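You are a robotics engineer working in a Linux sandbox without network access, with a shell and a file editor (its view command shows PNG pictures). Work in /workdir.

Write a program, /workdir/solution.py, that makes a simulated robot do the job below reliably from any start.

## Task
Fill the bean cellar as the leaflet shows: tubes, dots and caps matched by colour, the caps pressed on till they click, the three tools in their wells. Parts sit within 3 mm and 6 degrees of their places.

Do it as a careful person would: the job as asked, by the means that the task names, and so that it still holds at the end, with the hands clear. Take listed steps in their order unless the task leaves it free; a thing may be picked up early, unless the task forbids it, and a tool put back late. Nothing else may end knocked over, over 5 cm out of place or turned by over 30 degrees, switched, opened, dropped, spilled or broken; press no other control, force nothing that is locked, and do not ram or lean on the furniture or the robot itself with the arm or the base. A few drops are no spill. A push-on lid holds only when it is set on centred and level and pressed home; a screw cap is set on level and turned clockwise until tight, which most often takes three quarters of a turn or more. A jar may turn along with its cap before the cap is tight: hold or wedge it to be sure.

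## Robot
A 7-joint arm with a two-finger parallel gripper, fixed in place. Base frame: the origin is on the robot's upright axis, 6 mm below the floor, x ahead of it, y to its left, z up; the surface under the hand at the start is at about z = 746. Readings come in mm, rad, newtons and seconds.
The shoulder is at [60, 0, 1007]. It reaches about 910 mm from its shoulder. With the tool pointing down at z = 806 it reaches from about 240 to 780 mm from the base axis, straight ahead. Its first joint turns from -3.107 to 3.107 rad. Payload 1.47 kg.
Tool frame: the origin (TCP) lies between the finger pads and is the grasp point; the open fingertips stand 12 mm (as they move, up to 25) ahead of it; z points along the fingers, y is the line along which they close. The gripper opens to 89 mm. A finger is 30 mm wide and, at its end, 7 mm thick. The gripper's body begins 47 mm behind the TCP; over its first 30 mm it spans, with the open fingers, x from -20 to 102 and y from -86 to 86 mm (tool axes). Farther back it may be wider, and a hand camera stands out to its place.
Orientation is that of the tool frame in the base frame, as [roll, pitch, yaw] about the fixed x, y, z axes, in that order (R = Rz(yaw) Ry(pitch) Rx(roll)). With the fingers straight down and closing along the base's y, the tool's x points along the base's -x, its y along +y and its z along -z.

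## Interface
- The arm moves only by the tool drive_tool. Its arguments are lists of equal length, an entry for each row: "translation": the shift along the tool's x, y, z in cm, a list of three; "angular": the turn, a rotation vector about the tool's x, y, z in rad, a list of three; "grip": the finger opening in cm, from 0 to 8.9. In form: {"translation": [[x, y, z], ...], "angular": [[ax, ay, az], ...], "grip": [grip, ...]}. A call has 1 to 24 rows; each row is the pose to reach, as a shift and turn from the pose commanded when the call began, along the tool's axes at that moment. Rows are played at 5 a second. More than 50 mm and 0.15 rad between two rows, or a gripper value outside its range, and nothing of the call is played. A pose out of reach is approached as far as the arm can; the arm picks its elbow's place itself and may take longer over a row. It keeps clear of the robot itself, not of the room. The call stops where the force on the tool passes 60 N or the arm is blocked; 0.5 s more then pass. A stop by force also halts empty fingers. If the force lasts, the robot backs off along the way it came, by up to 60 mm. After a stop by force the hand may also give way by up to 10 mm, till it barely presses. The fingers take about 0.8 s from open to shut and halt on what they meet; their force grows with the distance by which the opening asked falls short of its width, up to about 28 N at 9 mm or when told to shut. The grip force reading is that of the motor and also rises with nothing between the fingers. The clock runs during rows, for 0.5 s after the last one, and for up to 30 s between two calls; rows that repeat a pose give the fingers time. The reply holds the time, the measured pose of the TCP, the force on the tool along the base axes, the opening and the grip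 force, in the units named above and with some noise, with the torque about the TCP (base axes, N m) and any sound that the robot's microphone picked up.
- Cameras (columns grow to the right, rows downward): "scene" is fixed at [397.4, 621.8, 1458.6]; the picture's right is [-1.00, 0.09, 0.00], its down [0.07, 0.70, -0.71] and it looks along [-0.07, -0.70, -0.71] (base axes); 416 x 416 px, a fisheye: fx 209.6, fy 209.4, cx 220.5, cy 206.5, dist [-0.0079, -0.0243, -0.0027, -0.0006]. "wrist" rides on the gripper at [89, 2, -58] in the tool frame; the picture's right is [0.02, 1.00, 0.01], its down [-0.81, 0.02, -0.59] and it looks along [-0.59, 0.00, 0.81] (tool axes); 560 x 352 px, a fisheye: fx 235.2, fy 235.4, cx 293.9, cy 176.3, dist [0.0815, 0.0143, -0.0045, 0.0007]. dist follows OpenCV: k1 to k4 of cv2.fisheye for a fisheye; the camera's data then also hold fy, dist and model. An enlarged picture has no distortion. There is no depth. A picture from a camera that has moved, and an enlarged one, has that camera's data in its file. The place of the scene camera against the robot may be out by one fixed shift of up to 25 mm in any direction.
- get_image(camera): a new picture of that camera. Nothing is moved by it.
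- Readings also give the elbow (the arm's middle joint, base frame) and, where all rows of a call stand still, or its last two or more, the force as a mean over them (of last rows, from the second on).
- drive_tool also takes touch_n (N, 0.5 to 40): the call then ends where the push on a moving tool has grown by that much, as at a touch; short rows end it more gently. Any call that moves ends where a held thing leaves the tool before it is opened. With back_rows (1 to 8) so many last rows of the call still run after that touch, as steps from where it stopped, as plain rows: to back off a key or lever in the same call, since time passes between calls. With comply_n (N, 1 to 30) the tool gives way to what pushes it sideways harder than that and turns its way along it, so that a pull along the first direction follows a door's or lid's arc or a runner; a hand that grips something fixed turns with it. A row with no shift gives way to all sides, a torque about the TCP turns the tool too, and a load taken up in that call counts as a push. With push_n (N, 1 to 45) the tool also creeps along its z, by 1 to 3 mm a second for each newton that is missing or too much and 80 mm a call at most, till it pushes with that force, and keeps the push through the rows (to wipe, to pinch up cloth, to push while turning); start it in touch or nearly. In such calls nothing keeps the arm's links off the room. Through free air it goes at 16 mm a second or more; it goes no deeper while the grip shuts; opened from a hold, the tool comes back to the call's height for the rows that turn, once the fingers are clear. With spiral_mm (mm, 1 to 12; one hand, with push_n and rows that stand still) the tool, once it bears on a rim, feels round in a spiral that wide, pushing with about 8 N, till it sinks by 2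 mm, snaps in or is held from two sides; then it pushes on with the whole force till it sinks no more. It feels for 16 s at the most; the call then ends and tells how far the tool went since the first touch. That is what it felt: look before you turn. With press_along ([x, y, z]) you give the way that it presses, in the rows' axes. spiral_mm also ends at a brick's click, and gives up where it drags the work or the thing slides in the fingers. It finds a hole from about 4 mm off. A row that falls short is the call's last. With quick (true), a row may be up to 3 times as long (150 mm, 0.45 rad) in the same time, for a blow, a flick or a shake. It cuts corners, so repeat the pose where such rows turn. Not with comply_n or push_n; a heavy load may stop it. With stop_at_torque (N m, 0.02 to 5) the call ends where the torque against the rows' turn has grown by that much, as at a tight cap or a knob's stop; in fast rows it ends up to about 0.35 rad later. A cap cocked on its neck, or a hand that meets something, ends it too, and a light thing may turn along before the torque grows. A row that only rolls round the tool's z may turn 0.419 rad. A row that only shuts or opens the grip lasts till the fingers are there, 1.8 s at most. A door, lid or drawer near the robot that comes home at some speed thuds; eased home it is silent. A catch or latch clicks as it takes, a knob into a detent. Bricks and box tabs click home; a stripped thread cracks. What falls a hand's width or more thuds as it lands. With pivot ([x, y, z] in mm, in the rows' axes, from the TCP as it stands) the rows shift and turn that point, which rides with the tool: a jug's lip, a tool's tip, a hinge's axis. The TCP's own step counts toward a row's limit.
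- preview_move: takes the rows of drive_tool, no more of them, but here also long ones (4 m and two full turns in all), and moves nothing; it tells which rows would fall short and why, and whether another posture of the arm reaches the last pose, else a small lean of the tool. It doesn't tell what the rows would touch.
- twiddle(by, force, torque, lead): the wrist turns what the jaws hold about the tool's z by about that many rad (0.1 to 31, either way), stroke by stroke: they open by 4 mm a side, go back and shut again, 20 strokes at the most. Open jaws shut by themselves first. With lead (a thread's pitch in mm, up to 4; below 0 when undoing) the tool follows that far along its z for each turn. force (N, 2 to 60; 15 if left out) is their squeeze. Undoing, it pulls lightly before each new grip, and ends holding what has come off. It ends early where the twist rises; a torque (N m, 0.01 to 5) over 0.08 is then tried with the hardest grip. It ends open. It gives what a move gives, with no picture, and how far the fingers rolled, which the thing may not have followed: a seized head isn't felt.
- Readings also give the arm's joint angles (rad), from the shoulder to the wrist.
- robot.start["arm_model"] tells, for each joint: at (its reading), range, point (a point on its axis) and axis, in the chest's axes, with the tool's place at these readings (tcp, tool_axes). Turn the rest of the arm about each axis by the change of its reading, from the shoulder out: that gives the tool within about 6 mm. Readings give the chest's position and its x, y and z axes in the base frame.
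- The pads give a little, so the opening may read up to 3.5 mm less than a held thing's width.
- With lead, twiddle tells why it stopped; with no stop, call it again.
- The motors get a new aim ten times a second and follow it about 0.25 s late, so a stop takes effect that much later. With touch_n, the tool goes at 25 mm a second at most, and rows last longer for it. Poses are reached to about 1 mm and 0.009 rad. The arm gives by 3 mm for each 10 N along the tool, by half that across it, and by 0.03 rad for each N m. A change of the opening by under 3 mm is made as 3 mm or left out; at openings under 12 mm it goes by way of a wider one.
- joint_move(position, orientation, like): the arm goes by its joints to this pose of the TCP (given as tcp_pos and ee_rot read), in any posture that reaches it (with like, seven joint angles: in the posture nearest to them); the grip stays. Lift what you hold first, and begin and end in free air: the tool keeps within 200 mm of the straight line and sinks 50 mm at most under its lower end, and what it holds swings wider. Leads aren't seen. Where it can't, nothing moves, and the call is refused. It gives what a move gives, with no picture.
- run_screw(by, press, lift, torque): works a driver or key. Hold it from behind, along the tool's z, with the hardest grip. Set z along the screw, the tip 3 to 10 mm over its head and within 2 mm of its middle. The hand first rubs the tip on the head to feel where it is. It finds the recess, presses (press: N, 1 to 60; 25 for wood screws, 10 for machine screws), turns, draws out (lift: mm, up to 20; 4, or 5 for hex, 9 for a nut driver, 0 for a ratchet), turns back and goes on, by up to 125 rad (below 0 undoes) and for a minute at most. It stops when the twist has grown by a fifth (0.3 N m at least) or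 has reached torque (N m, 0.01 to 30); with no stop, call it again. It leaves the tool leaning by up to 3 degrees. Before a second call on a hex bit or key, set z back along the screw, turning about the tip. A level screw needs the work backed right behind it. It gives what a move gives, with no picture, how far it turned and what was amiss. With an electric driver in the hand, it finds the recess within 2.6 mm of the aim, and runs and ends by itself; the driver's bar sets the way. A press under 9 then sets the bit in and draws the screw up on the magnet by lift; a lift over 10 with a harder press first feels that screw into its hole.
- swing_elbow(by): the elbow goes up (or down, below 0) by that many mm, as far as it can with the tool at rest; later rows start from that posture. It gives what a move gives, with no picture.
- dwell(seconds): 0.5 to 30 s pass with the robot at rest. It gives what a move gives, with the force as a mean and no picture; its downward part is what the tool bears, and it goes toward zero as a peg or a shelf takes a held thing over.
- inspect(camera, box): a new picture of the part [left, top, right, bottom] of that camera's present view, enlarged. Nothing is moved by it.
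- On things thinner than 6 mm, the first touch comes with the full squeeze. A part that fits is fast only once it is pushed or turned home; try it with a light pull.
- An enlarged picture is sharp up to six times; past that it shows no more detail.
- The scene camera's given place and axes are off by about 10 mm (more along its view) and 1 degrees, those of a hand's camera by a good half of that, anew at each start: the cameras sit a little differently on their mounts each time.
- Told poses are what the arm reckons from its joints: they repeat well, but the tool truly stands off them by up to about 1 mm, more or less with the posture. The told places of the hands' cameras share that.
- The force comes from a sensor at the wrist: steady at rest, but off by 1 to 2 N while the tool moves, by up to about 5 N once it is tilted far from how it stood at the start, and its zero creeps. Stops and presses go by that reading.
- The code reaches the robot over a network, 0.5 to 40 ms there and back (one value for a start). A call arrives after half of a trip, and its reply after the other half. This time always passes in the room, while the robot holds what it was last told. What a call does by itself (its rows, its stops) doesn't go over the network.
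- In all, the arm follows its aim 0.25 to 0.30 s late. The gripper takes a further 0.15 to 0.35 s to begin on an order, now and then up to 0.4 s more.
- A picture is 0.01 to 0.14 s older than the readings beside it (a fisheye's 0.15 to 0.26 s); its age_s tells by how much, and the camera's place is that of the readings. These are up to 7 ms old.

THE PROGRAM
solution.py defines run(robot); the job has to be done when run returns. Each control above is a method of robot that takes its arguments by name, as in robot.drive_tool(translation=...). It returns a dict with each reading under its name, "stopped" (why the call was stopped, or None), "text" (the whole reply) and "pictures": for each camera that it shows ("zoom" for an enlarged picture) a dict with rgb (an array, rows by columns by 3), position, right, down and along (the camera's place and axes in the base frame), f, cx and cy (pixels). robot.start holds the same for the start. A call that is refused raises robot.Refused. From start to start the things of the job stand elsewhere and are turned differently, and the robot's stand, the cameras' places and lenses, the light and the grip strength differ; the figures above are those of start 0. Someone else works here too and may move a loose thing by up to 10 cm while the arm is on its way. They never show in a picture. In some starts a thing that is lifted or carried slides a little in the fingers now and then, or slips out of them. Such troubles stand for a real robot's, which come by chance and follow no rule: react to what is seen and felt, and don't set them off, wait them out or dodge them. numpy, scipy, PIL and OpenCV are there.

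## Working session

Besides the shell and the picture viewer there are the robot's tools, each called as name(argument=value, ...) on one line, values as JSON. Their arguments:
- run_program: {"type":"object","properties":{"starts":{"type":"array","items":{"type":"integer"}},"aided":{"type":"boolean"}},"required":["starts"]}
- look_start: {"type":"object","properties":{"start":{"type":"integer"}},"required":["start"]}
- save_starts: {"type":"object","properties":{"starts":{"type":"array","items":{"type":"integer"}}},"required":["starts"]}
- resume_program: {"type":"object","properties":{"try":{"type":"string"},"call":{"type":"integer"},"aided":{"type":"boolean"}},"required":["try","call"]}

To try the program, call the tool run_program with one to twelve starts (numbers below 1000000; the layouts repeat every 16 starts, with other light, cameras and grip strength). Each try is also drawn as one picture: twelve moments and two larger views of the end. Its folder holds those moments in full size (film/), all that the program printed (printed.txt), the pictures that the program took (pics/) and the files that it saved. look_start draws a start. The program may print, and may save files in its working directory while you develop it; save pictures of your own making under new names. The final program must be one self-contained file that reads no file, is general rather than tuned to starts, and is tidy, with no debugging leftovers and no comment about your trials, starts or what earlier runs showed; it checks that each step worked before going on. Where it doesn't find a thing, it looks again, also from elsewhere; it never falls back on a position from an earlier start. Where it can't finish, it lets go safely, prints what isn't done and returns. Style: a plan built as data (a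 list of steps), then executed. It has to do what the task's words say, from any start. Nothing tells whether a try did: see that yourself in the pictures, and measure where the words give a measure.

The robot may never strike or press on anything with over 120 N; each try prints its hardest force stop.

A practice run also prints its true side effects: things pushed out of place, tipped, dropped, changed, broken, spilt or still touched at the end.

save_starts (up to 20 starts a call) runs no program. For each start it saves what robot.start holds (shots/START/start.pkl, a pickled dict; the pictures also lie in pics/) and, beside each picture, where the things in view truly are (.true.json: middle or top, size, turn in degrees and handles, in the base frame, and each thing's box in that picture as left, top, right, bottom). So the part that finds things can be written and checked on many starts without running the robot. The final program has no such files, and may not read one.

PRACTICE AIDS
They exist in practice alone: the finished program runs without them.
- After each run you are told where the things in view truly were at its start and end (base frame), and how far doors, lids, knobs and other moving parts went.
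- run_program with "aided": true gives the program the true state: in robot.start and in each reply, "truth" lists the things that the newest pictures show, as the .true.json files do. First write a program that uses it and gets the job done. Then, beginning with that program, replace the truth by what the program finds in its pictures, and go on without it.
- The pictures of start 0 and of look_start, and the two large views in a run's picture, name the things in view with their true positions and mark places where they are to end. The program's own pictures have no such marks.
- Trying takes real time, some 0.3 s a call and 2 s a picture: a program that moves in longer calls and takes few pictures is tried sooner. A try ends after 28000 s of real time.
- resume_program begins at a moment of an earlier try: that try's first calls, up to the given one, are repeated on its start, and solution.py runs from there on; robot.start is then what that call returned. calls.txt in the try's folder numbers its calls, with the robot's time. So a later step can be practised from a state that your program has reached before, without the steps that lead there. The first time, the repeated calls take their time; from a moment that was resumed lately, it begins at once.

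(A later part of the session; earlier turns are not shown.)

```bash
cd /workdir && ls . src dev runs && wc -l src/* && cat dev/mk.sh && cat src/a_geometry.py src/b_view.py src/bw_hand.py
```

```text
.:
__pycache__
dev
pics
runs
shots
solution.py
src
start0

dev:
_cat.py
base0.py
c14.npy
dbg.py
exp1.py
exp2.py
exp3.py
exp4.py
fits.pkl
geo1.py
geo2.py
leaf.py
lib.py
mk.sh
mos.py
t1.py
t2.py
t3.py
t4.py
t5.py
t6.py

runs:
002_start1
003_start4
004_start14
005_start12
005_start16
005_start19
005_start20
005_start22
005_start25
006_start2
007_start22
008_start22
009_start0
009_start6

src:
a_geometry.py
b_view.py
bw_hand.py
c_block.py
d_shapes.py
e_match.py
f_fit.py
g_arm.py
h_job.py
   76 src/a_geometry.py
   64 src/b_view.py
   50 src/bw_hand.py
  123 src/c_block.py
  124 src/d_shapes.py
  111 src/e_match.py
   61 src/f_fit.py
  131 src/g_arm.py
  381 src/h_job.py
 1121 total
#!/bin/bash
cd /workdir
if [ "$1" = final ]; then cat src/*.py > solution.py; else cat src/*.py dev/dbg.py $1 > solution.py; fi
python3 -m py_compile solution.py && wc -l solution.py
"""Fill the bean cellar: six tubes, six caps and three tools, in the leaflet's order.

The hand camera is calibrated on the holes of the block, the parts are found in a
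survey of the table, and each part is measured again just before it is taken, while
it is held and after it is set down.  Lengths are in mm, angles in rad, forces in N.
"""
import functools
import itertools
from dataclasses import dataclass, field, replace

import cv2
import numpy as np
from scipy import ndimage
from scipy.optimize import least_squares, linear_sum_assignment
from scipy.spatial.transform import Rotation

# ---------------------------------------------------------------- geometry

SHOULDER = np.array([60.0, 0.0, 1007.0])
UP = np.array([0.0, 0.0, 1.0])
ROUGH_TABLE_Z = 746.0


def wrap(angle):
    return (angle + np.pi) % (2 * np.pi) - np.pi


def unit(vector):
    return vector / np.maximum(np.linalg.norm(vector, axis=-1, keepdims=True), 1e-12)


def heading(angle):
    return np.stack([np.cos(angle), np.sin(angle), np.zeros_like(angle)], -1)


def azimuth(point):
    return np.arctan2(point[1] - SHOULDER[1], point[0] - SHOULDER[0])


def radius(point):
    return np.hypot(point[0] - SHOULDER[0], point[1] - SHOULDER[1])


def polar(angle, distance, z):
    return at_height(SHOULDER + distance * heading(angle), z)


def at_height(point, z):
    return np.array([point[0], point[1], z])


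def turn(rotvec):
    return Rotation.from_rotvec(rotvec).as_matrix()


def angle_between(a, b):
    return np.arctan2(np.linalg.norm(np.cross(a, b)), a @ b)


def swing(a, b):
    """The least rotation that takes direction a to direction b."""
    return turn(unit(np.cross(a, b)) * angle_between(a, b))


def tool_axes(yaw, tilt=0.0):
    """Fingers down and the camera on the side of yaw; tilt swings the fingers to that side."""
    return Rotation.from_euler("xyz", [np.pi, -tilt, yaw]).as_matrix()


def peaks(score, spacing, count, floor):
    """(row, column) of the highest local maxima of a map."""
    rows, cols = np.nonzero((score == ndimage.maximum_filter(score, spacing)) & (score > floor))
    order = np.argsort(-score[rows, cols])[:count]
    return list(zip(rows[order], cols[order]))


# ---------------------------------------------------------------- pictures


class View:
    """A picture with its camera; fix is the camera's shift and turn against its told place."""

    def __init__(self, picture, fix=np.zeros(6)):
        self.picture = picture
        self.rgb = picture["rgb"]
        told = np.array([picture["right"], picture["down"], picture["along"]], float).T
        self.eye = np.asarray(picture["position"], float) + told @ fix[:3]
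        self.axes = told @ turn(fix[3:])
        self.focal = np.array([picture["f"], picture.get("fy", picture["f"])])
        self.middle = np.array([picture["cx"], picture["cy"]])
        self.size = np.array(self.rgb.shape[1::-1])

    def project(self, points):
        local = (np.asarray(points) - self.eye) @ self.axes
        if "dist" in self.picture:
            off_axis = np.hypot(local[..., 0], local[..., 1]) + 1e-9
            theta = np.minimum(np.arctan2(off_axis, local[..., 2]), 1.6)
            gain = theta * np.polyval([*self.picture["dist"][::-1], 1.0], theta ** 2) / off_axis
        else:
            gain = 1.0 / np.maximum(local[..., 2], 1.0)
        return self.middle + self.focal * local[..., :2] * gain[..., None]

    def shows(self, pixels):
        """Whether pixels lie in the picture and are not covered by the hand."""
        inside = np.all((pixels > 1) & (pixels < self.size - 2), -1)
        if "covered" in self.picture:
            inside &= sample(self.picture["covered"], pixels) == 0
        return inside


def sample(image, pixels):
    """Bilinear values of an image at an array of (column, row) places."""
    flat = np.clip(pixels, -1e4, 1e4).reshape(-1, 2).astype(np.float32)
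    grid = np.pad(flat, ((0, -len(flat) % 512), (0, 0))).reshape(-1, 512, 2)
    values = cv2.remap(image, grid, None, cv2.INTER_LINEAR, borderMode=cv2.BORDER_REPLICATE)
    values = values.reshape(-1, *image.shape[2:])[:len(flat)]
    return values.reshape(*pixels.shape[:-1], *image.shape[2:])


def edge_profiles(view, points, outward, span):
    """Colours along lines of +-span mm across the picture of an outline.

    Returns the outline's pixels, the lines' pixel step per mm, the offsets and the colours.
    """
    pixels = view.project(points)
    normal = unit(view.project(points + 0.1 * outward) - pixels)
    step = normal * (view.focal[0] / np.linalg.norm(points - view.eye, axis=1))[:, None]
    offsets = np.linspace(-span, span, 61)
    lines = pixels[:, None] + step[:, None] * offsets[None, :, None]
    return pixels, step, offsets, sample(view.rgb.astype(np.float32), lines)


def crest(strength, offsets):
    """Offset and height of the highest crest in each row, to a fraction of a sample."""
    best = strength[:, 1:-1].argmax(1) + 1
    left, top, right = (strength[np.arange(len(best)), best + k] for k in (-1, 0, 1))
    shift = np.clip(0.5 * (right - left) / np.maximum(2 * top - left - right, 1e-9), -1, 1)
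    return offsets[best] + shift * (offsets[1] - offsets[0]), np.where((top >= left) & (top >= right), top, 0)


# ---------------------------------------------------------------- the hand's bulk


def fingertip_reach(opening):
    """How far the fingertips stand ahead of the TCP; they swing on 55 mm links."""
    return np.sqrt(55.0 ** 2 - (opening / 2 - 9.0) ** 2) - 30.0


def hand_boxes(opening):
    """Boxes (low corner, high corner; tool axes) that hold the fingers, the body and the camera."""
    tip, pad = fingertip_reach(opening), opening / 2
    finger = [((-15, pad, tip - 20), (15, pad + 8, tip)),
              ((-16, pad, tip - 42), (16, pad + 15, tip - 20)),
              ((-20, pad, tip - 60), (20, pad + 28, tip - 42)),
              ((-20, pad, -110), (20, pad + 45, tip - 60))]
    mirrored = [((x0, -y1, z0), (x1, -y0, z1)) for (x0, y0, z0), (x1, y1, z1) in finger]
    body = [((-22, -60, -77), (22, 60, -47)), ((-65, -65, -260), (45, 65, -77)),
            ((68, -32, -115), (114, 32, -44))]
    return np.array(finger + mirrored + body, float)


def box_corners(boxes):
    return np.array([list(itertools.product(*box.T)) for box in boxes])


def hand_cover(view, position, axes, opening):
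    """A mask of the pixels that the fingers cover."""
    mask = np.zeros(view.rgb.shape[:2], np.uint8)
    for corners in box_corners(hand_boxes(opening)[[0, 1, 2, 4, 5, 6]]):
        pixels = np.clip(view.project(corners @ axes.T + position), -5000, 5000)
        cv2.fillConvexPoly(mask, cv2.convexHull(np.rint(pixels).astype(np.int32)), 255)
    return mask


def box_distance(points, boxes):
    """Each point's distance from the nearest box, below 0 inside it."""
    outside = np.maximum(boxes[:, 0] - points[..., None, :], points[..., None, :] - boxes[:, 1])
    return (np.linalg.norm(np.maximum(outside, 0), axis=-1) + np.minimum(outside.max(-1), 0)).min(-1)


def fingers_hide(view, points):
    """Whether a finger stands between the points and the camera."""
    position, axes, opening = view.picture["hand"]
    eye = (view.eye - position) @ axes
    ways = (points - view.eye) @ axes + 1e-9
    cuts = (hand_boxes(opening + 1.5)[:8] - eye) / ways[:, None, None]
    enter, leave = cuts.min(2).max(2), cuts.max(2).min(2)
    return np.any((enter < leave) & (enter > 0) & (enter < 1), 1)
```

```bash
cd /workdir && cat src/c_block.py src/d_shapes.py
```

```text
# ---------------------------------------------------------------- the block

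# Drawing of the block's top at scale 1, as (x, y, radius); the scale is measured.
BLOCK_SIZE = np.array([280.0, 115.0, 40.0])
HOLES = np.array([[-112.5 + 45 * i, 28.0, 15.6] for i in range(6)])
WELLS = np.array([[-85.0, -30.0, 10.1], [0.0, -30.0, 11.5], [85.0, -30.0, 7.5]])
DOTS = np.array([[x, 3.0, 5.0] for x in HOLES[:, 0]])
MARKS = np.vstack([HOLES, WELLS, DOTS])
OPENINGS = tuple(range(9))
DOT_MARKS = tuple(range(9, 15))


@dataclass(frozen=True)
class Block:
    top: np.ndarray
    yaw: float
    scale: float

    def point(self, drawn):
        drawn = self.scale * np.asarray(drawn, float)
        return self.top + drawn[..., :1] * heading(self.yaw) + drawn[..., 1:2] * heading(self.yaw + np.pi / 2)

    def rim(self):
        return self.point(BLOCK_SIZE[:2] / 2 * list(itertools.product((-1, -0.5, 0, 0.5, 1), (-1, 1))))

    def circles(self, marks, count=40):
        """Points on the edges of the given marks, with the edges' tangents."""
        ring = heading(self.yaw + np.arange(count) * 2 * np.pi / count)
        drawn = MARKS[list(marks)]
        points = self.point(drawn)[:, None] + self.scale * drawn[:, 2, None, None] * ring
        return points.reshape(-1, 3), np.tile(np.cross(UP, ring), (len(drawn), 1))

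    def changed(self, by):
        return Block(self.top + by[:3], self.yaw + by[3] / 100, self.scale + by[4] / 100)

    @property
    def table_z(self):
        return self.top[2] - self.scale * BLOCK_SIZE[2]


def darkness(shade, size):
    """How much darker a disc of this radius (cells) is than its surroundings, on every side."""
    contrast = []
    for way in heading(np.arange(12) * np.pi / 6)[:, :2]:
        outer, inner = (np.roll(shade, tuple(np.rint(way * r).astype(int)), (0, 1))
                        for r in (1.15 * size + 1.2, 0.75 * size - 0.8))
        contrast.append(np.minimum(outer - inner, 0.8))
    return cv2.GaussianBlur(np.sort(contrast, 0)[:6].mean(0), (0, 0), 1.0)


def spot_block(view, centre, reach, cell=2.0):
    """The best match of the block's pattern of holes within reach of a point, or None."""
    ticks = np.arange(-reach, reach, cell)
    grid = centre + np.stack([*np.meshgrid(ticks, ticks), np.zeros((len(ticks),) * 2)], -1)
    pixels = view.project(grid)
    shade = np.log(sample(cv2.GaussianBlur(view.rgb.max(2).astype(np.float32), (0, 0), 0.7), pixels) + 8)
    maps = {size: darkness(shade, size / cell) * view.shows(pixels) for size in set(MARKS[:9, 2])}
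    spots = [grid[p] for p in peaks(maps[HOLES[0, 2]], 11, 20, 0.15)]
    best, best_score = None, 3.0
    for a, b in itertools.permutations(spots, 2):
        for first, last in itertools.combinations(range(6), 2):
            scale = np.linalg.norm(b - a) / (HOLES[last, 0] - HOLES[first, 0])
            if last - first < 3 or not 0.82 < scale < 1.18:
                continue
            block = Block(np.zeros(3), np.arctan2(*(b - a)[1::-1]), scale)
            block = replace(block, top=a - block.point(HOLES[first]))
            cells = (block.point(MARKS[:9]) - grid[0, 0])[:, :2] / cell
            match = np.array([sample(maps[size], at[None])[0] for size, at in zip(MARKS[:9, 2], cells)])
            score = np.maximum(match, 0).sum()
            if score > best_score and np.sum(match[:6] > 0.15) >= 5 and np.sum(match[6:] > 0.1) >= 2:
                best, best_score = block, score
    return best


@dataclass
class Edges:
    """Edge points found in a view for the points of an outline."""
    pixels: np.ndarray
    normals: np.ndarray
    good: np.ndarray

    def misfit(self, view, points):
        return np.sum((view.project(points) - self.pixels) * self.normals, 1)[self.good]


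def block_edges(view, block, marks, span):
    points, tangents = block.circles(marks)
    outward = unit(np.cross(tangents, view.eye - points))
    pixels, step, offsets, colours = edge_profiles(view, points, outward, span)
    slope = ndimage.gaussian_filter1d(colours, max(1.0, 7.0 / span), axis=1, order=1)
    is_opening = np.repeat(np.isin(marks, OPENINGS), len(points) // len(marks))
    strength = np.where(is_opening[:, None], slope.sum(2), np.abs(slope).sum(2))
    offset, height = crest(strength, offsets)
    found = pixels + step * offset[:, None]
    along = unit(view.project(points + 0.1 * tangents) - pixels)
    return Edges(found, along[:, ::-1] * (1, -1), view.shows(found) & (height > 0.3 * span))


def fit_block(view, block, marks, free, spans):
    """Fit the free ones of (x, y, z, yaw, scale); also gives the edges and the share that agrees."""
    basis = np.eye(5)[list(free)]
    for span in spans:
        edges = block_edges(view, block, marks, span)
        if edges.good.sum() < 40:
            return block, edges, 0.0
        fit = least_squares(lambda x: edges.misfit(view, block.changed(x @ basis).circles(marks)[0]),
                            np.zeros(len(basis)), loss="cauchy", f_scale=0.4 * span)
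        block = block.changed(fit.x @ basis)
    pixels_per_mm = view.focal[0] / np.linalg.norm(block.top - view.eye)
    return block, edges, np.mean(np.abs(fit.fun) < 0.5 * pixels_per_mm)


def calibrate(sightings, block):
    """The camera's fix and the block that best explain hole edges seen from many sides."""
    def misfit(x):
        points = block.changed(x[6:]).circles(OPENINGS)[0]
        fix = x[:6] * (1, 1, 1, 0.002, 0.002, 0.002)
        return np.concatenate([e.misfit(View(p, fix), points) for p, e in sightings] + [0.15 * x[:6]])

    fit = least_squares(misfit, np.zeros(11), loss="soft_l1", f_scale=0.5)
    return fit.x[:6] * (1, 1, 1, 0.002, 0.002, 0.002), block.changed(fit.x[6:]), np.median(np.abs(fit.fun))


# ---------------------------------------------------------------- the parts


@dataclass(frozen=True)
class Shape:
    """A round part at scale 1; heights count from its foot."""
    name: str
    profile: tuple      # (height, radius) from foot to top
    rings: tuple        # (height, radius) of the edges that run round it
    sides: tuple        # spans of height over which its flanks show
    paints: tuple       # (height, radius, look) of telling spots
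    grip_from: float    # height that the fingertips reach down to
    grip_at: float      # height at which the pads bear

    @property
    def height(self):
        return self.profile[-1][0]

    @property
    def width(self):
        return 2 * max(r for _, r in self.profile)

    def radius_at(self, height):
        return np.interp(height, *zip(*self.profile), left=-1, right=-1)


TUBE = Shape("tube", ((0, 15.0), (88, 15.0)),
             rings=((40, 15.2), (64, 15.2), (88, 15.0), (88, 13.7)), sides=((14, 86),),
             paints=((52, 15, "vivid"), (76, 0, "dark")), grip_from=54, grip_at=71)
CAP = Shape("cap", ((0, 17.9), (12, 17.9), (16.5, 16.25), (18, 0.1)),
            rings=((0, 17.9), (16.5, 16.25)), sides=((1, 12),),
            paints=((17, 10, "vivid"), (17, -10, "vivid")), grip_from=2.5, grip_at=8)
FUNNEL = Shape("funnel", ((0, 9.5), (28, 9.5), (50, 25.0), (60, 25.0)),
               rings=((0, 9.5), (50, 25.0), (60, 25.0), (60, 24.1)), sides=((2, 27), (51, 59)),
               paints=((60, 10, "grey"), (60, -14, "grey")), grip_from=36, grip_at=55)
MISTER = Shape("mister", ((0, 10.0), (1.5, 11.0), (50, 11.0), (52.5, 9.0), (52.6, 7.5), (64, 7.5), (64.1, 5.4),
                          (73, 5.4), (74, 4.9)),
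               rings=((1.5, 11.0), (50, 11.0), (64, 7.5), (74, 4.9)), sides=((3, 48), (65, 73)),
               paints=((32, 6, "pale"), (69, 0, "dark")), grip_from=31, grip_at=41)
BRUSH = Shape("brush", ((0, 7.0), (62, 7.0), (62.1, 7.4), (84, 9.7)),
              rings=((0, 7.0), (50, 7.3), (62, 7.3), (84, 9.3)), sides=((2, 61), (64, 83)),
              paints=((80, 0, "dark"), (72, 3, "dark"), (45, 3, "warm")), grip_from=46, grip_at=80)


@dataclass(frozen=True, eq=False)
class Body:
    """A shape at a place; foot and axis may also hold many trial places."""
    shape: Shape
    scale: float
    foot: np.ndarray
    axis: np.ndarray = field(default_factory=UP.copy)

    def at(self, height):
        return self.foot + self.scale * height * self.axis

    @property
    def middle(self):
        return self.at(self.shape.height / 2)

    @property
    def lean(self):
        return angle_between(self.axis, UP)

    def moved(self, axes, shift):
        return replace(self, foot=self.foot @ axes.T + shift, axis=self.axis @ axes.T)

    def pick(self, index):
        return replace(self, foot=self.foot[index], axis=np.broadcast_to(self.axis, self.foot.shape)[index])

    def skin(self):
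        """Points all over the surface."""
        heights = np.linspace(0, self.shape.height, 2 + int(self.shape.height / 9))
        ring = heading(np.arange(16) * np.pi / 8) @ swing(UP, unit(self.axis + 1e-6)).T
        radii = np.maximum(self.shape.radius_at(heights), self.shape.radius_at(heights - 4))
        return (self.at(heights[:, None, None]) + self.scale * radii[:, None, None] * ring).reshape(-1, 3)

    def hides(self, eye, points, margin):
        """Whether the body, grown by a margin, stands between the points and the eye."""
        steps = np.geomspace(1.0, 130.0, 40)[:, None]
        local = (points[:, None] + unit(eye - points)[:, None] * steps - self.foot) / self.scale
        height = local @ self.axis
        off_axis = np.sqrt(np.maximum(np.sum(local ** 2, -1) - height ** 2, 0))
        solid = self.shape.radius_at(np.clip(height, 0, self.shape.height)) + margin
        return np.any((off_axis < solid) & (height > -margin) & (height < self.shape.height + margin), 1)

    def facing(self, eye):
        """Per place: foot, axis, the ways towards and past the eye, and the eye's distance and height."""
        foot = np.atleast_2d(self.foot)[:, None]
        axis = np.broadcast_to(self.axis, foot[:, 0].shape)[:, None]
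        height = np.sum((eye - foot) * axis, -1, keepdims=True)
        across = eye - foot - height * axis
        distance = np.linalg.norm(across, axis=-1, keepdims=True) + 1e-6
        return foot, axis, across / distance, np.cross(axis, across / distance), distance, height

    def outline(self, eye, spacing):
        """Points and tangents of the edges, per place, about spacing mm apart."""
        height, size, angle, side, slope = outline_table(self.shape, spacing)
        foot, axis, towards, past, distance, eye_height = self.facing(eye)
        height, size = self.scale * height, self.scale * size
        grazing = np.arccos(np.clip((size + slope * (eye_height - height)) / distance, -1, 1))
        angle = np.where(side == 0, angle, side * grazing)
        out = np.cos(angle) * towards + np.sin(angle) * past
        return foot + height * axis + size * out, np.where(side == 0, np.cross(axis, out), axis + slope * out)

    def paint_points(self, eye, height, size):
        foot, axis, towards, past, _, _ = self.facing(eye)
        angle = np.array([-0.6, 0.0, 0.6])[:, None]
        return foot + self.scale * (height * axis + size * (np.cos(angle) * towards + np.sin(angle) * past))


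@functools.lru_cache(maxsize=None)
def outline_table(shape, spacing):
    """Columns of height, radius, angle, flank (-1, 1, or 0 on a ring) and slope for an outline."""
    rows = []
    for height, size in shape.rings:
        count = max(8, int(2 * np.pi * size / spacing))
        rows += [(height, size, 2 * np.pi * i / count, 0, 0) for i in range(count)]
    for low, high in shape.sides:
        slope = (shape.radius_at(high) - shape.radius_at(low)) / (high - low)
        for height in np.linspace(low, high, max(2, int((high - low) / (1.5 * spacing)))):
            rows += [(height, shape.radius_at(height), 0, side, slope) for side in (-1, 1)]
    return np.array(rows).T[..., None]
```

```bash
cd /workdir && cat src/e_match.py src/f_fit.py src/g_arm.py
```

```text
# ---------------------------------------------------------------- finding parts

HUES = {"red": 358, "orange": 24, "yellow": 50, "green": 130, "blue": 220, "purple": 272}


def edge_field(view, blur):
    """The edges' direction at each pixel, as a doubled angle whose length nears 1 on a clear edge."""
    smooth = cv2.GaussianBlur(np.sqrt(view.rgb.astype(np.float32)), (0, 0), blur)
    dx, dy = (blur * cv2.Sobel(smooth, cv2.CV_32F, *order, scale=1 / 8) for order in ((1, 0), (0, 1)))
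    xx, yy, xy = (dx * dx).sum(2), (dy * dy).sum(2), (dx * dy).sum(2)
    return np.dstack([xx - yy, 2 * xy]) / (xx + yy + 0.08)[..., None]


def paint_maps(view):
    """For each look that a spot can have, how well each pixel has it (0 to 1)."""
    def ramp(value, low, high):
        return np.clip((value - low) / (high - low), 0, 1).astype(np.float32)

    colour = cv2.GaussianBlur(view.rgb.astype(np.float32), (0, 0), 0.8) + 4
    around = cv2.medianBlur(np.ascontiguousarray(view.rgb), 71).astype(np.float32) + 4
    value = colour.max(2)
    saturation = 1 - colour.min(2) / value
    unlike = np.linalg.norm(unit(colour) - unit(around), axis=2)
    grey = ramp(saturation, 0.45, 0.25)
    return {"dark": ramp(value / around.max(2), 0.9, 0.6),
            "vivid": ramp(saturation, 0.2, 0.45) * ramp(unlike, 0.02, 0.12) * ramp(value, 25, 50),
            "grey": grey * ramp(unlike, 0.03, 0.12),
            "pale": grey * ramp(colour.min(2) / around.min(2), 0.7, 1.1),
            "warm": ramp(1 - colour[..., 2] / colour[..., 0], 0.25, 0.5)}


def paint_score(view, maps, trials):
    """Per trial place: how well its telling spots match, and whether the view shows them."""
    score, shown = 1.0, True
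    for height, size, look in trials.shape.paints:
        pixels = view.project(trials.paint_points(view.eye, height, size))
        score = score * sample(maps[look], pixels).mean(1)
        shown = shown & view.shows(pixels).all(1)
    return score ** (1 / len(trials.shape.paints)), shown


def outline_score(view, edges, trials, spacing=6.0):
    """Per trial place: how well the picture's edges follow the outline (up to 1)."""
    points, tangents = trials.outline(view.eye, spacing)
    *_, distance, height = trials.facing(view.eye)
    _, firsts, groups = np.unique(np.rint(np.arctan2(height, distance).ravel() / 0.1),
                                  return_index=True, return_inverse=True)
    seen = ~np.array([trials.pick(i).hides(view.eye, points[i], -0.3) for i in firsts])[groups]
    pixels = view.project(points)
    along = unit(view.project(points + 0.2 * tangents) - pixels)
    found = sample(edges, pixels)
    agree = (found[..., 0] * (along[..., 1] ** 2 - along[..., 0] ** 2)
             - found[..., 1] * 2 * along[..., 0] * along[..., 1])
    return np.sum(agree * seen * view.shows(pixels), 1) / seen.sum(1)


class Survey:
    """Several wide views of the table, searched together."""

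    def __init__(self, views):
        self.layers = [(view, paint_maps(view), edge_field(view, 1.2)) for view in views]

    def score(self, trials, outlines):
        total, weight = 0.0, 0.5
        for view, maps, edges in self.layers:
            score, shown = paint_score(view, maps, trials)
            if outlines:
                score = score * outline_score(view, edges, trials)
            nearness = shown * np.minimum(1.0, (450 / np.linalg.norm(trials.foot - view.eye, axis=1)) ** 4)
            total, weight = total + score * nearness, weight + nearness
        return total / weight

    def search(self, trials, count):
        """The best-matching distinct places among the trials, as (score, body)."""
        likely = trials.pick(np.argsort(-self.score(trials, False))[:2500])
        scores = self.score(likely, True)
        found = []
        while len(found) < count and scores.max() > 0:
            body = likely.pick(scores.argmax())
            scores[np.linalg.norm((likely.middle - body.middle)[:, :2], axis=1) < 26] = 0
            near = replace(body, foot=body.foot + lattice((-2, -1, 0, 1, 2), (-2, -1, 0, 1, 2), (-2.5, 0, 2.5)))
            fine = self.score(near, True)
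            found.append((fine.max(), near.pick(fine.argmax())))
        return sorted(found, key=lambda entry: -entry[0])

    def hue(self, body):
        height, size, _ = body.shape.paints[0]
        return hue_of([(view, body.paint_points(view.eye, height, size)[0]) for view, _, _ in self.layers])


def lattice(*ticks):
    return np.stack(np.meshgrid(*ticks, indexing="ij"), -1).reshape(-1, len(ticks)).astype(float)


def hue_of(sightings):
    """The prevailing hue (degrees) at points in views."""
    colours = []
    for view, points in sightings:
        pixels = view.project(points)
        colours += list(sample(view.rgb.astype(np.float32), pixels)[view.shows(pixels)])
    if not colours:
        return np.nan
    hue, saturation, _ = cv2.cvtColor(np.array([colours]), cv2.COLOR_RGB2HSV)[0].T
    gaps = np.minimum(np.abs(hue_gap(hue[:, None], hue)), 30)
    return hue[np.argmin(gaps @ saturation ** 2)]


def hue_gap(a, b):
    return (a - b + 180) % 360 - 180


# ---------------------------------------------------------------- measuring parts


def nudged(body, frame, by):
    """The body shifted by[:3] along the frame's axes and leant by[3:] (degrees) about its x and y."""
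    by = np.asarray(by, float)
    axis = Rotation.from_rotvec(np.radians(by[..., 3:]) @ frame[:, :2].T).apply(body.axis)
    pivot = body.at(body.shape.grip_at) + by[..., :3] @ frame.T
    return replace(body, foot=pivot - body.scale * body.shape.grip_at * axis, axis=axis)


def body_edges(view, body, others, span):
    """Edges near the body's outline; also the number of outline points that should show."""
    points, tangents = (part[0] for part in body.outline(view.eye, 1.2))
    outward = unit(np.cross(tangents, view.eye - points))
    pixels, step, offsets, colours = edge_profiles(view, points, outward, span)
    slope = ndimage.gaussian_filter1d(np.sqrt(colours), 4.5 / span, axis=1, order=1) * 30 / span
    offset, height = crest(np.linalg.norm(slope, axis=2) * np.exp(-(offsets / span) ** 2), offsets)
    seen = np.all((pixels > 3) & (pixels < view.size - 4), 1)
    seen &= ~body.hides(view.eye, points, -0.25) & ~fingers_hide(view, points)
    for other in others:
        seen &= ~other.hides(view.eye, points, 1.0)
    along = unit(view.project(points + 0.1 * tangents) - pixels)
    return Edges(pixels + step * offset[:, None], along[:, ::-1] * (1, -1), seen & (height > 0.7)), seen.sum()


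def refine(view, body, frame, spread, start, others=()):
    """Fit a nudge of the body to the edges, each number kept near 0 within its spread.

    Returns the fitted body and the share of its outline that lies on an edge.
    """
    by = np.asarray(start, float)
    pixels_per_mm = view.focal[0] / np.linalg.norm(body.middle - view.eye)
    for span in (2.0, 1.2, 0.7):
        edges, expected = body_edges(view, nudged(body, frame, by), others, span)
        if edges.good.sum() < 20:
            return nudged(body, frame, by), 0.0

        def misfit(x):
            return edges.misfit(view, nudged(body, frame, x).outline(view.eye, 1.2)[0][0]) / pixels_per_mm

        def cost(x):
            error = misfit(x) / (0.2 * span)
            return np.concatenate([0.35 * np.sign(error) * np.sqrt(np.log1p(error ** 2)), x / spread])

        by = least_squares(cost, by, method="lm", diff_step=1e-4, max_nfev=90).x
    return nudged(body, frame, by), np.sum(np.abs(misfit(by)) < 0.3) / max(expected, 60)


def measure(view, body, frame, nudges, spread, others=()):
    """Try the nudges on the body, refine the best few and return the best fit with its share."""
    pixels_per_mm = view.focal[0] / np.linalg.norm(body.middle - view.eye)
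    scores = outline_score(view, edge_field(view, 0.6 * pixels_per_mm), nudged(body, frame, nudges), 3.5)
    fits = []
    for _ in range(3):
        start = nudges[scores.argmax()]
        scores[np.abs(nudges - start).max(1) < 2.5] = -1
        fits.append(refine(view, body, frame, spread, start + 1e-2, others))
    return max(fits, key=lambda fit: fit[1])


# ---------------------------------------------------------------- the arm

FULL_OPENING = 89.0
MAX_ROWS = 24


class Trouble(Exception):
    """A step did not go as planned."""


def within_reach(position, axes):
    """Whether the wrist, 247 mm behind the TCP and 76 mm to its side, is in the arm's range."""
    flange = position - 247.0 * axes[:, 2] - SHOULDER
    along = flange @ axes[:, 2]
    stretch = np.hypot(along, np.linalg.norm(flange - along * axes[:, 2]) - 76.0)
    roll = wrap(np.arctan2(axes[1, 1], axes[0, 1]) + np.pi / 2 - azimuth(position))
    return 190.0 < stretch < 632.0 and abs(roll) < 2.65


class Arm:
    """Moves in the base frame, and pictures from the hand's camera."""

    def __init__(self, robot):
        self.robot = robot
        self.opening = FULL_OPENING
        self.sounds = []
        self.fix = np.zeros(6)
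        self.read(robot.start)
        self.lens = robot.start["pictures"]["wrist"]
        view = View(self.lens)
        self.camera_place = (view.eye - self.position) @ self.axes
        self.camera_axes = self.axes.T @ view.axes

    def read(self, reply, commanded=None):
        """Take in a reply.  Rows count from the commanded pose, so that is tracked as the aim."""
        self.position = np.array(reply["tcp_pos"], float)
        self.axes = Rotation.from_euler("xyz", reply["ee_rot"]).as_matrix()
        self.width = reply["grip_width"]
        self.force = np.array(reply.get("mean force", reply["contact_force"]), float)
        self.joints = reply["joint angles"]
        if reply.get("heard"):
            self.sounds.append(str(reply["heard"]))
        if commanded is None:
            self.aim, self.aim_axes, self.aim_readings = self.position, self.axes, 1
        else:
            moved = np.linalg.norm(commanded[0] - self.aim) > 3
            self.aim_readings = min(self.aim_readings + moved, 5)
            gain = moved / self.aim_readings
            error = Rotation.from_matrix(self.axes @ commanded[1].T).as_rotvec()
            self.aim = commanded[0] + gain * (self.position - commanded[0])
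            self.aim_axes = turn(gain * error) @ commanded[1]

    def play(self, poses, **options):
        """Run through the poses; tells whether the last one was reached without a stop."""
        for first in range(0, len(poses), MAX_ROWS):
            rows = poses[first:first + MAX_ROWS]
            reply = self.robot.drive_tool(
                translation=[((p - self.aim) @ self.aim_axes / 10).tolist() for p, _ in rows],
                angular=[Rotation.from_matrix(self.aim_axes.T @ a).as_rotvec().tolist() for _, a in rows],
                grip=[float(self.opening) / 10] * len(rows), **options)
            arrived = not reply["stopped"] and "out of reach" not in reply["text"]
            self.read(reply, rows[-1] if arrived and "push_n" not in options else None)
            if not arrived:
                return False
        return True

    def line(self, position, axes=None, step=30.0, rest=0, **options):
        """Go straight, at most step mm a row, and stay there for rest more rows."""
        rotvec = Rotation.from_matrix((self.aim_axes if axes is None else axes) @ self.aim_axes.T).as_rotvec()
        count = int(np.ceil(max(np.linalg.norm(position - self.aim) / step, np.linalg.norm(rotvec) / 0.1, 1)))
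        poses = [(self.aim + share * (position - self.aim), turn(share * rotvec) @ self.aim_axes)
                 for share in np.arange(1, count + 1) / count]
        return self.play(poses + poses[-1:] * rest, **options)

    def rise(self, z, **options):
        return self.aim[2] >= z or self.line(at_height(self.aim, z), **options)

    def travel(self, position, axes, rest=2):
        """Go round the shoulder, rolling the wrist the way that its range allows."""
        def coordinates(place, frame):
            roll, pitch, yaw = Rotation.from_matrix(frame).as_euler("xyz")
            return np.array([azimuth(place), radius(place), place[2],
                             roll % (2 * np.pi), pitch, wrap(yaw - azimuth(place))])

        start = coordinates(self.aim, self.aim_axes)
        change = coordinates(position, axes) - start
        length = np.linalg.norm([change[0] * max(start[1], radius(position)), *change[1:3]])
        rolling = np.hypot(abs(change[0] + change[5]) + abs(change[3]), change[4])
        count = int(np.ceil(max(length / 42, rolling / 0.13, 1)))
        shares = np.cumsum([0.3, 0.7] + [1.0] * (count - 1) + [0.7, 0.3]) / (count + 1)
        poses = [(polar(*c[:3]), Rotation.from_euler("xyz", [c[3], c[4], c[5] + c[0]]).as_matrix())
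                 for c in start + shares[:, None] * change]
        return self.play(poses + poses[-1:] * rest)

    def unwind(self, position, axes):
        """Go to a high pose by the joints, with the elbow up and the wrist rolled the short way."""
        angles = Rotation.from_matrix(axes).as_euler("xyz")
        like = [azimuth(position), 0.0, 0.0, 1.8, 0.0, 1.3, -wrap(angles[2] - azimuth(position))]
        self.read(self.robot.joint_move(position=position.tolist(), orientation=angles.tolist(),
                                        like=[float(angle) for angle in like]))

    def set_opening(self, opening):
        self.opening = np.clip(opening, 0.0, FULL_OPENING)
        self.play([(self.aim, self.aim_axes)] * 2)

    def eye_at(self, position, axes):
        return position + axes @ self.camera_place

    def facing_pose(self, target, axes, distance):
        """The tool's pose that has the target at this distance, in the free part of the picture."""
        return target - axes @ (distance * self.camera_axes @ (0.0, -0.15, 0.99) + self.camera_place), axes

    def snapshot(self):
        return self.view_of(self.robot.get_image(camera="wrist")["pictures"]["wrist"])

    def close_up(self, points):
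        """An enlarged picture of the part of the view that holds these points."""
        right, down, along = (self.axes @ self.camera_axes).T
        view = View({**self.lens, "position": self.eye_at(self.position, self.axes),
                     "right": right, "down": down, "along": along}, self.fix)
        pixels = view.project(points)
        low = np.clip(pixels.min(0) - 10, 0, view.size - 40)
        high = np.clip(pixels.max(0) + 10, low + 40, view.size)
        box = [int(value) for value in (*low, *high)]
        return self.view_of(self.robot.inspect(camera="wrist", box=box)["pictures"]["zoom"])

    def view_of(self, picture):
        hand = (self.position, self.axes, self.width)
        return View({**picture, "hand": hand, "covered": hand_cover(View(picture, self.fix), *hand)}, self.fix)
```

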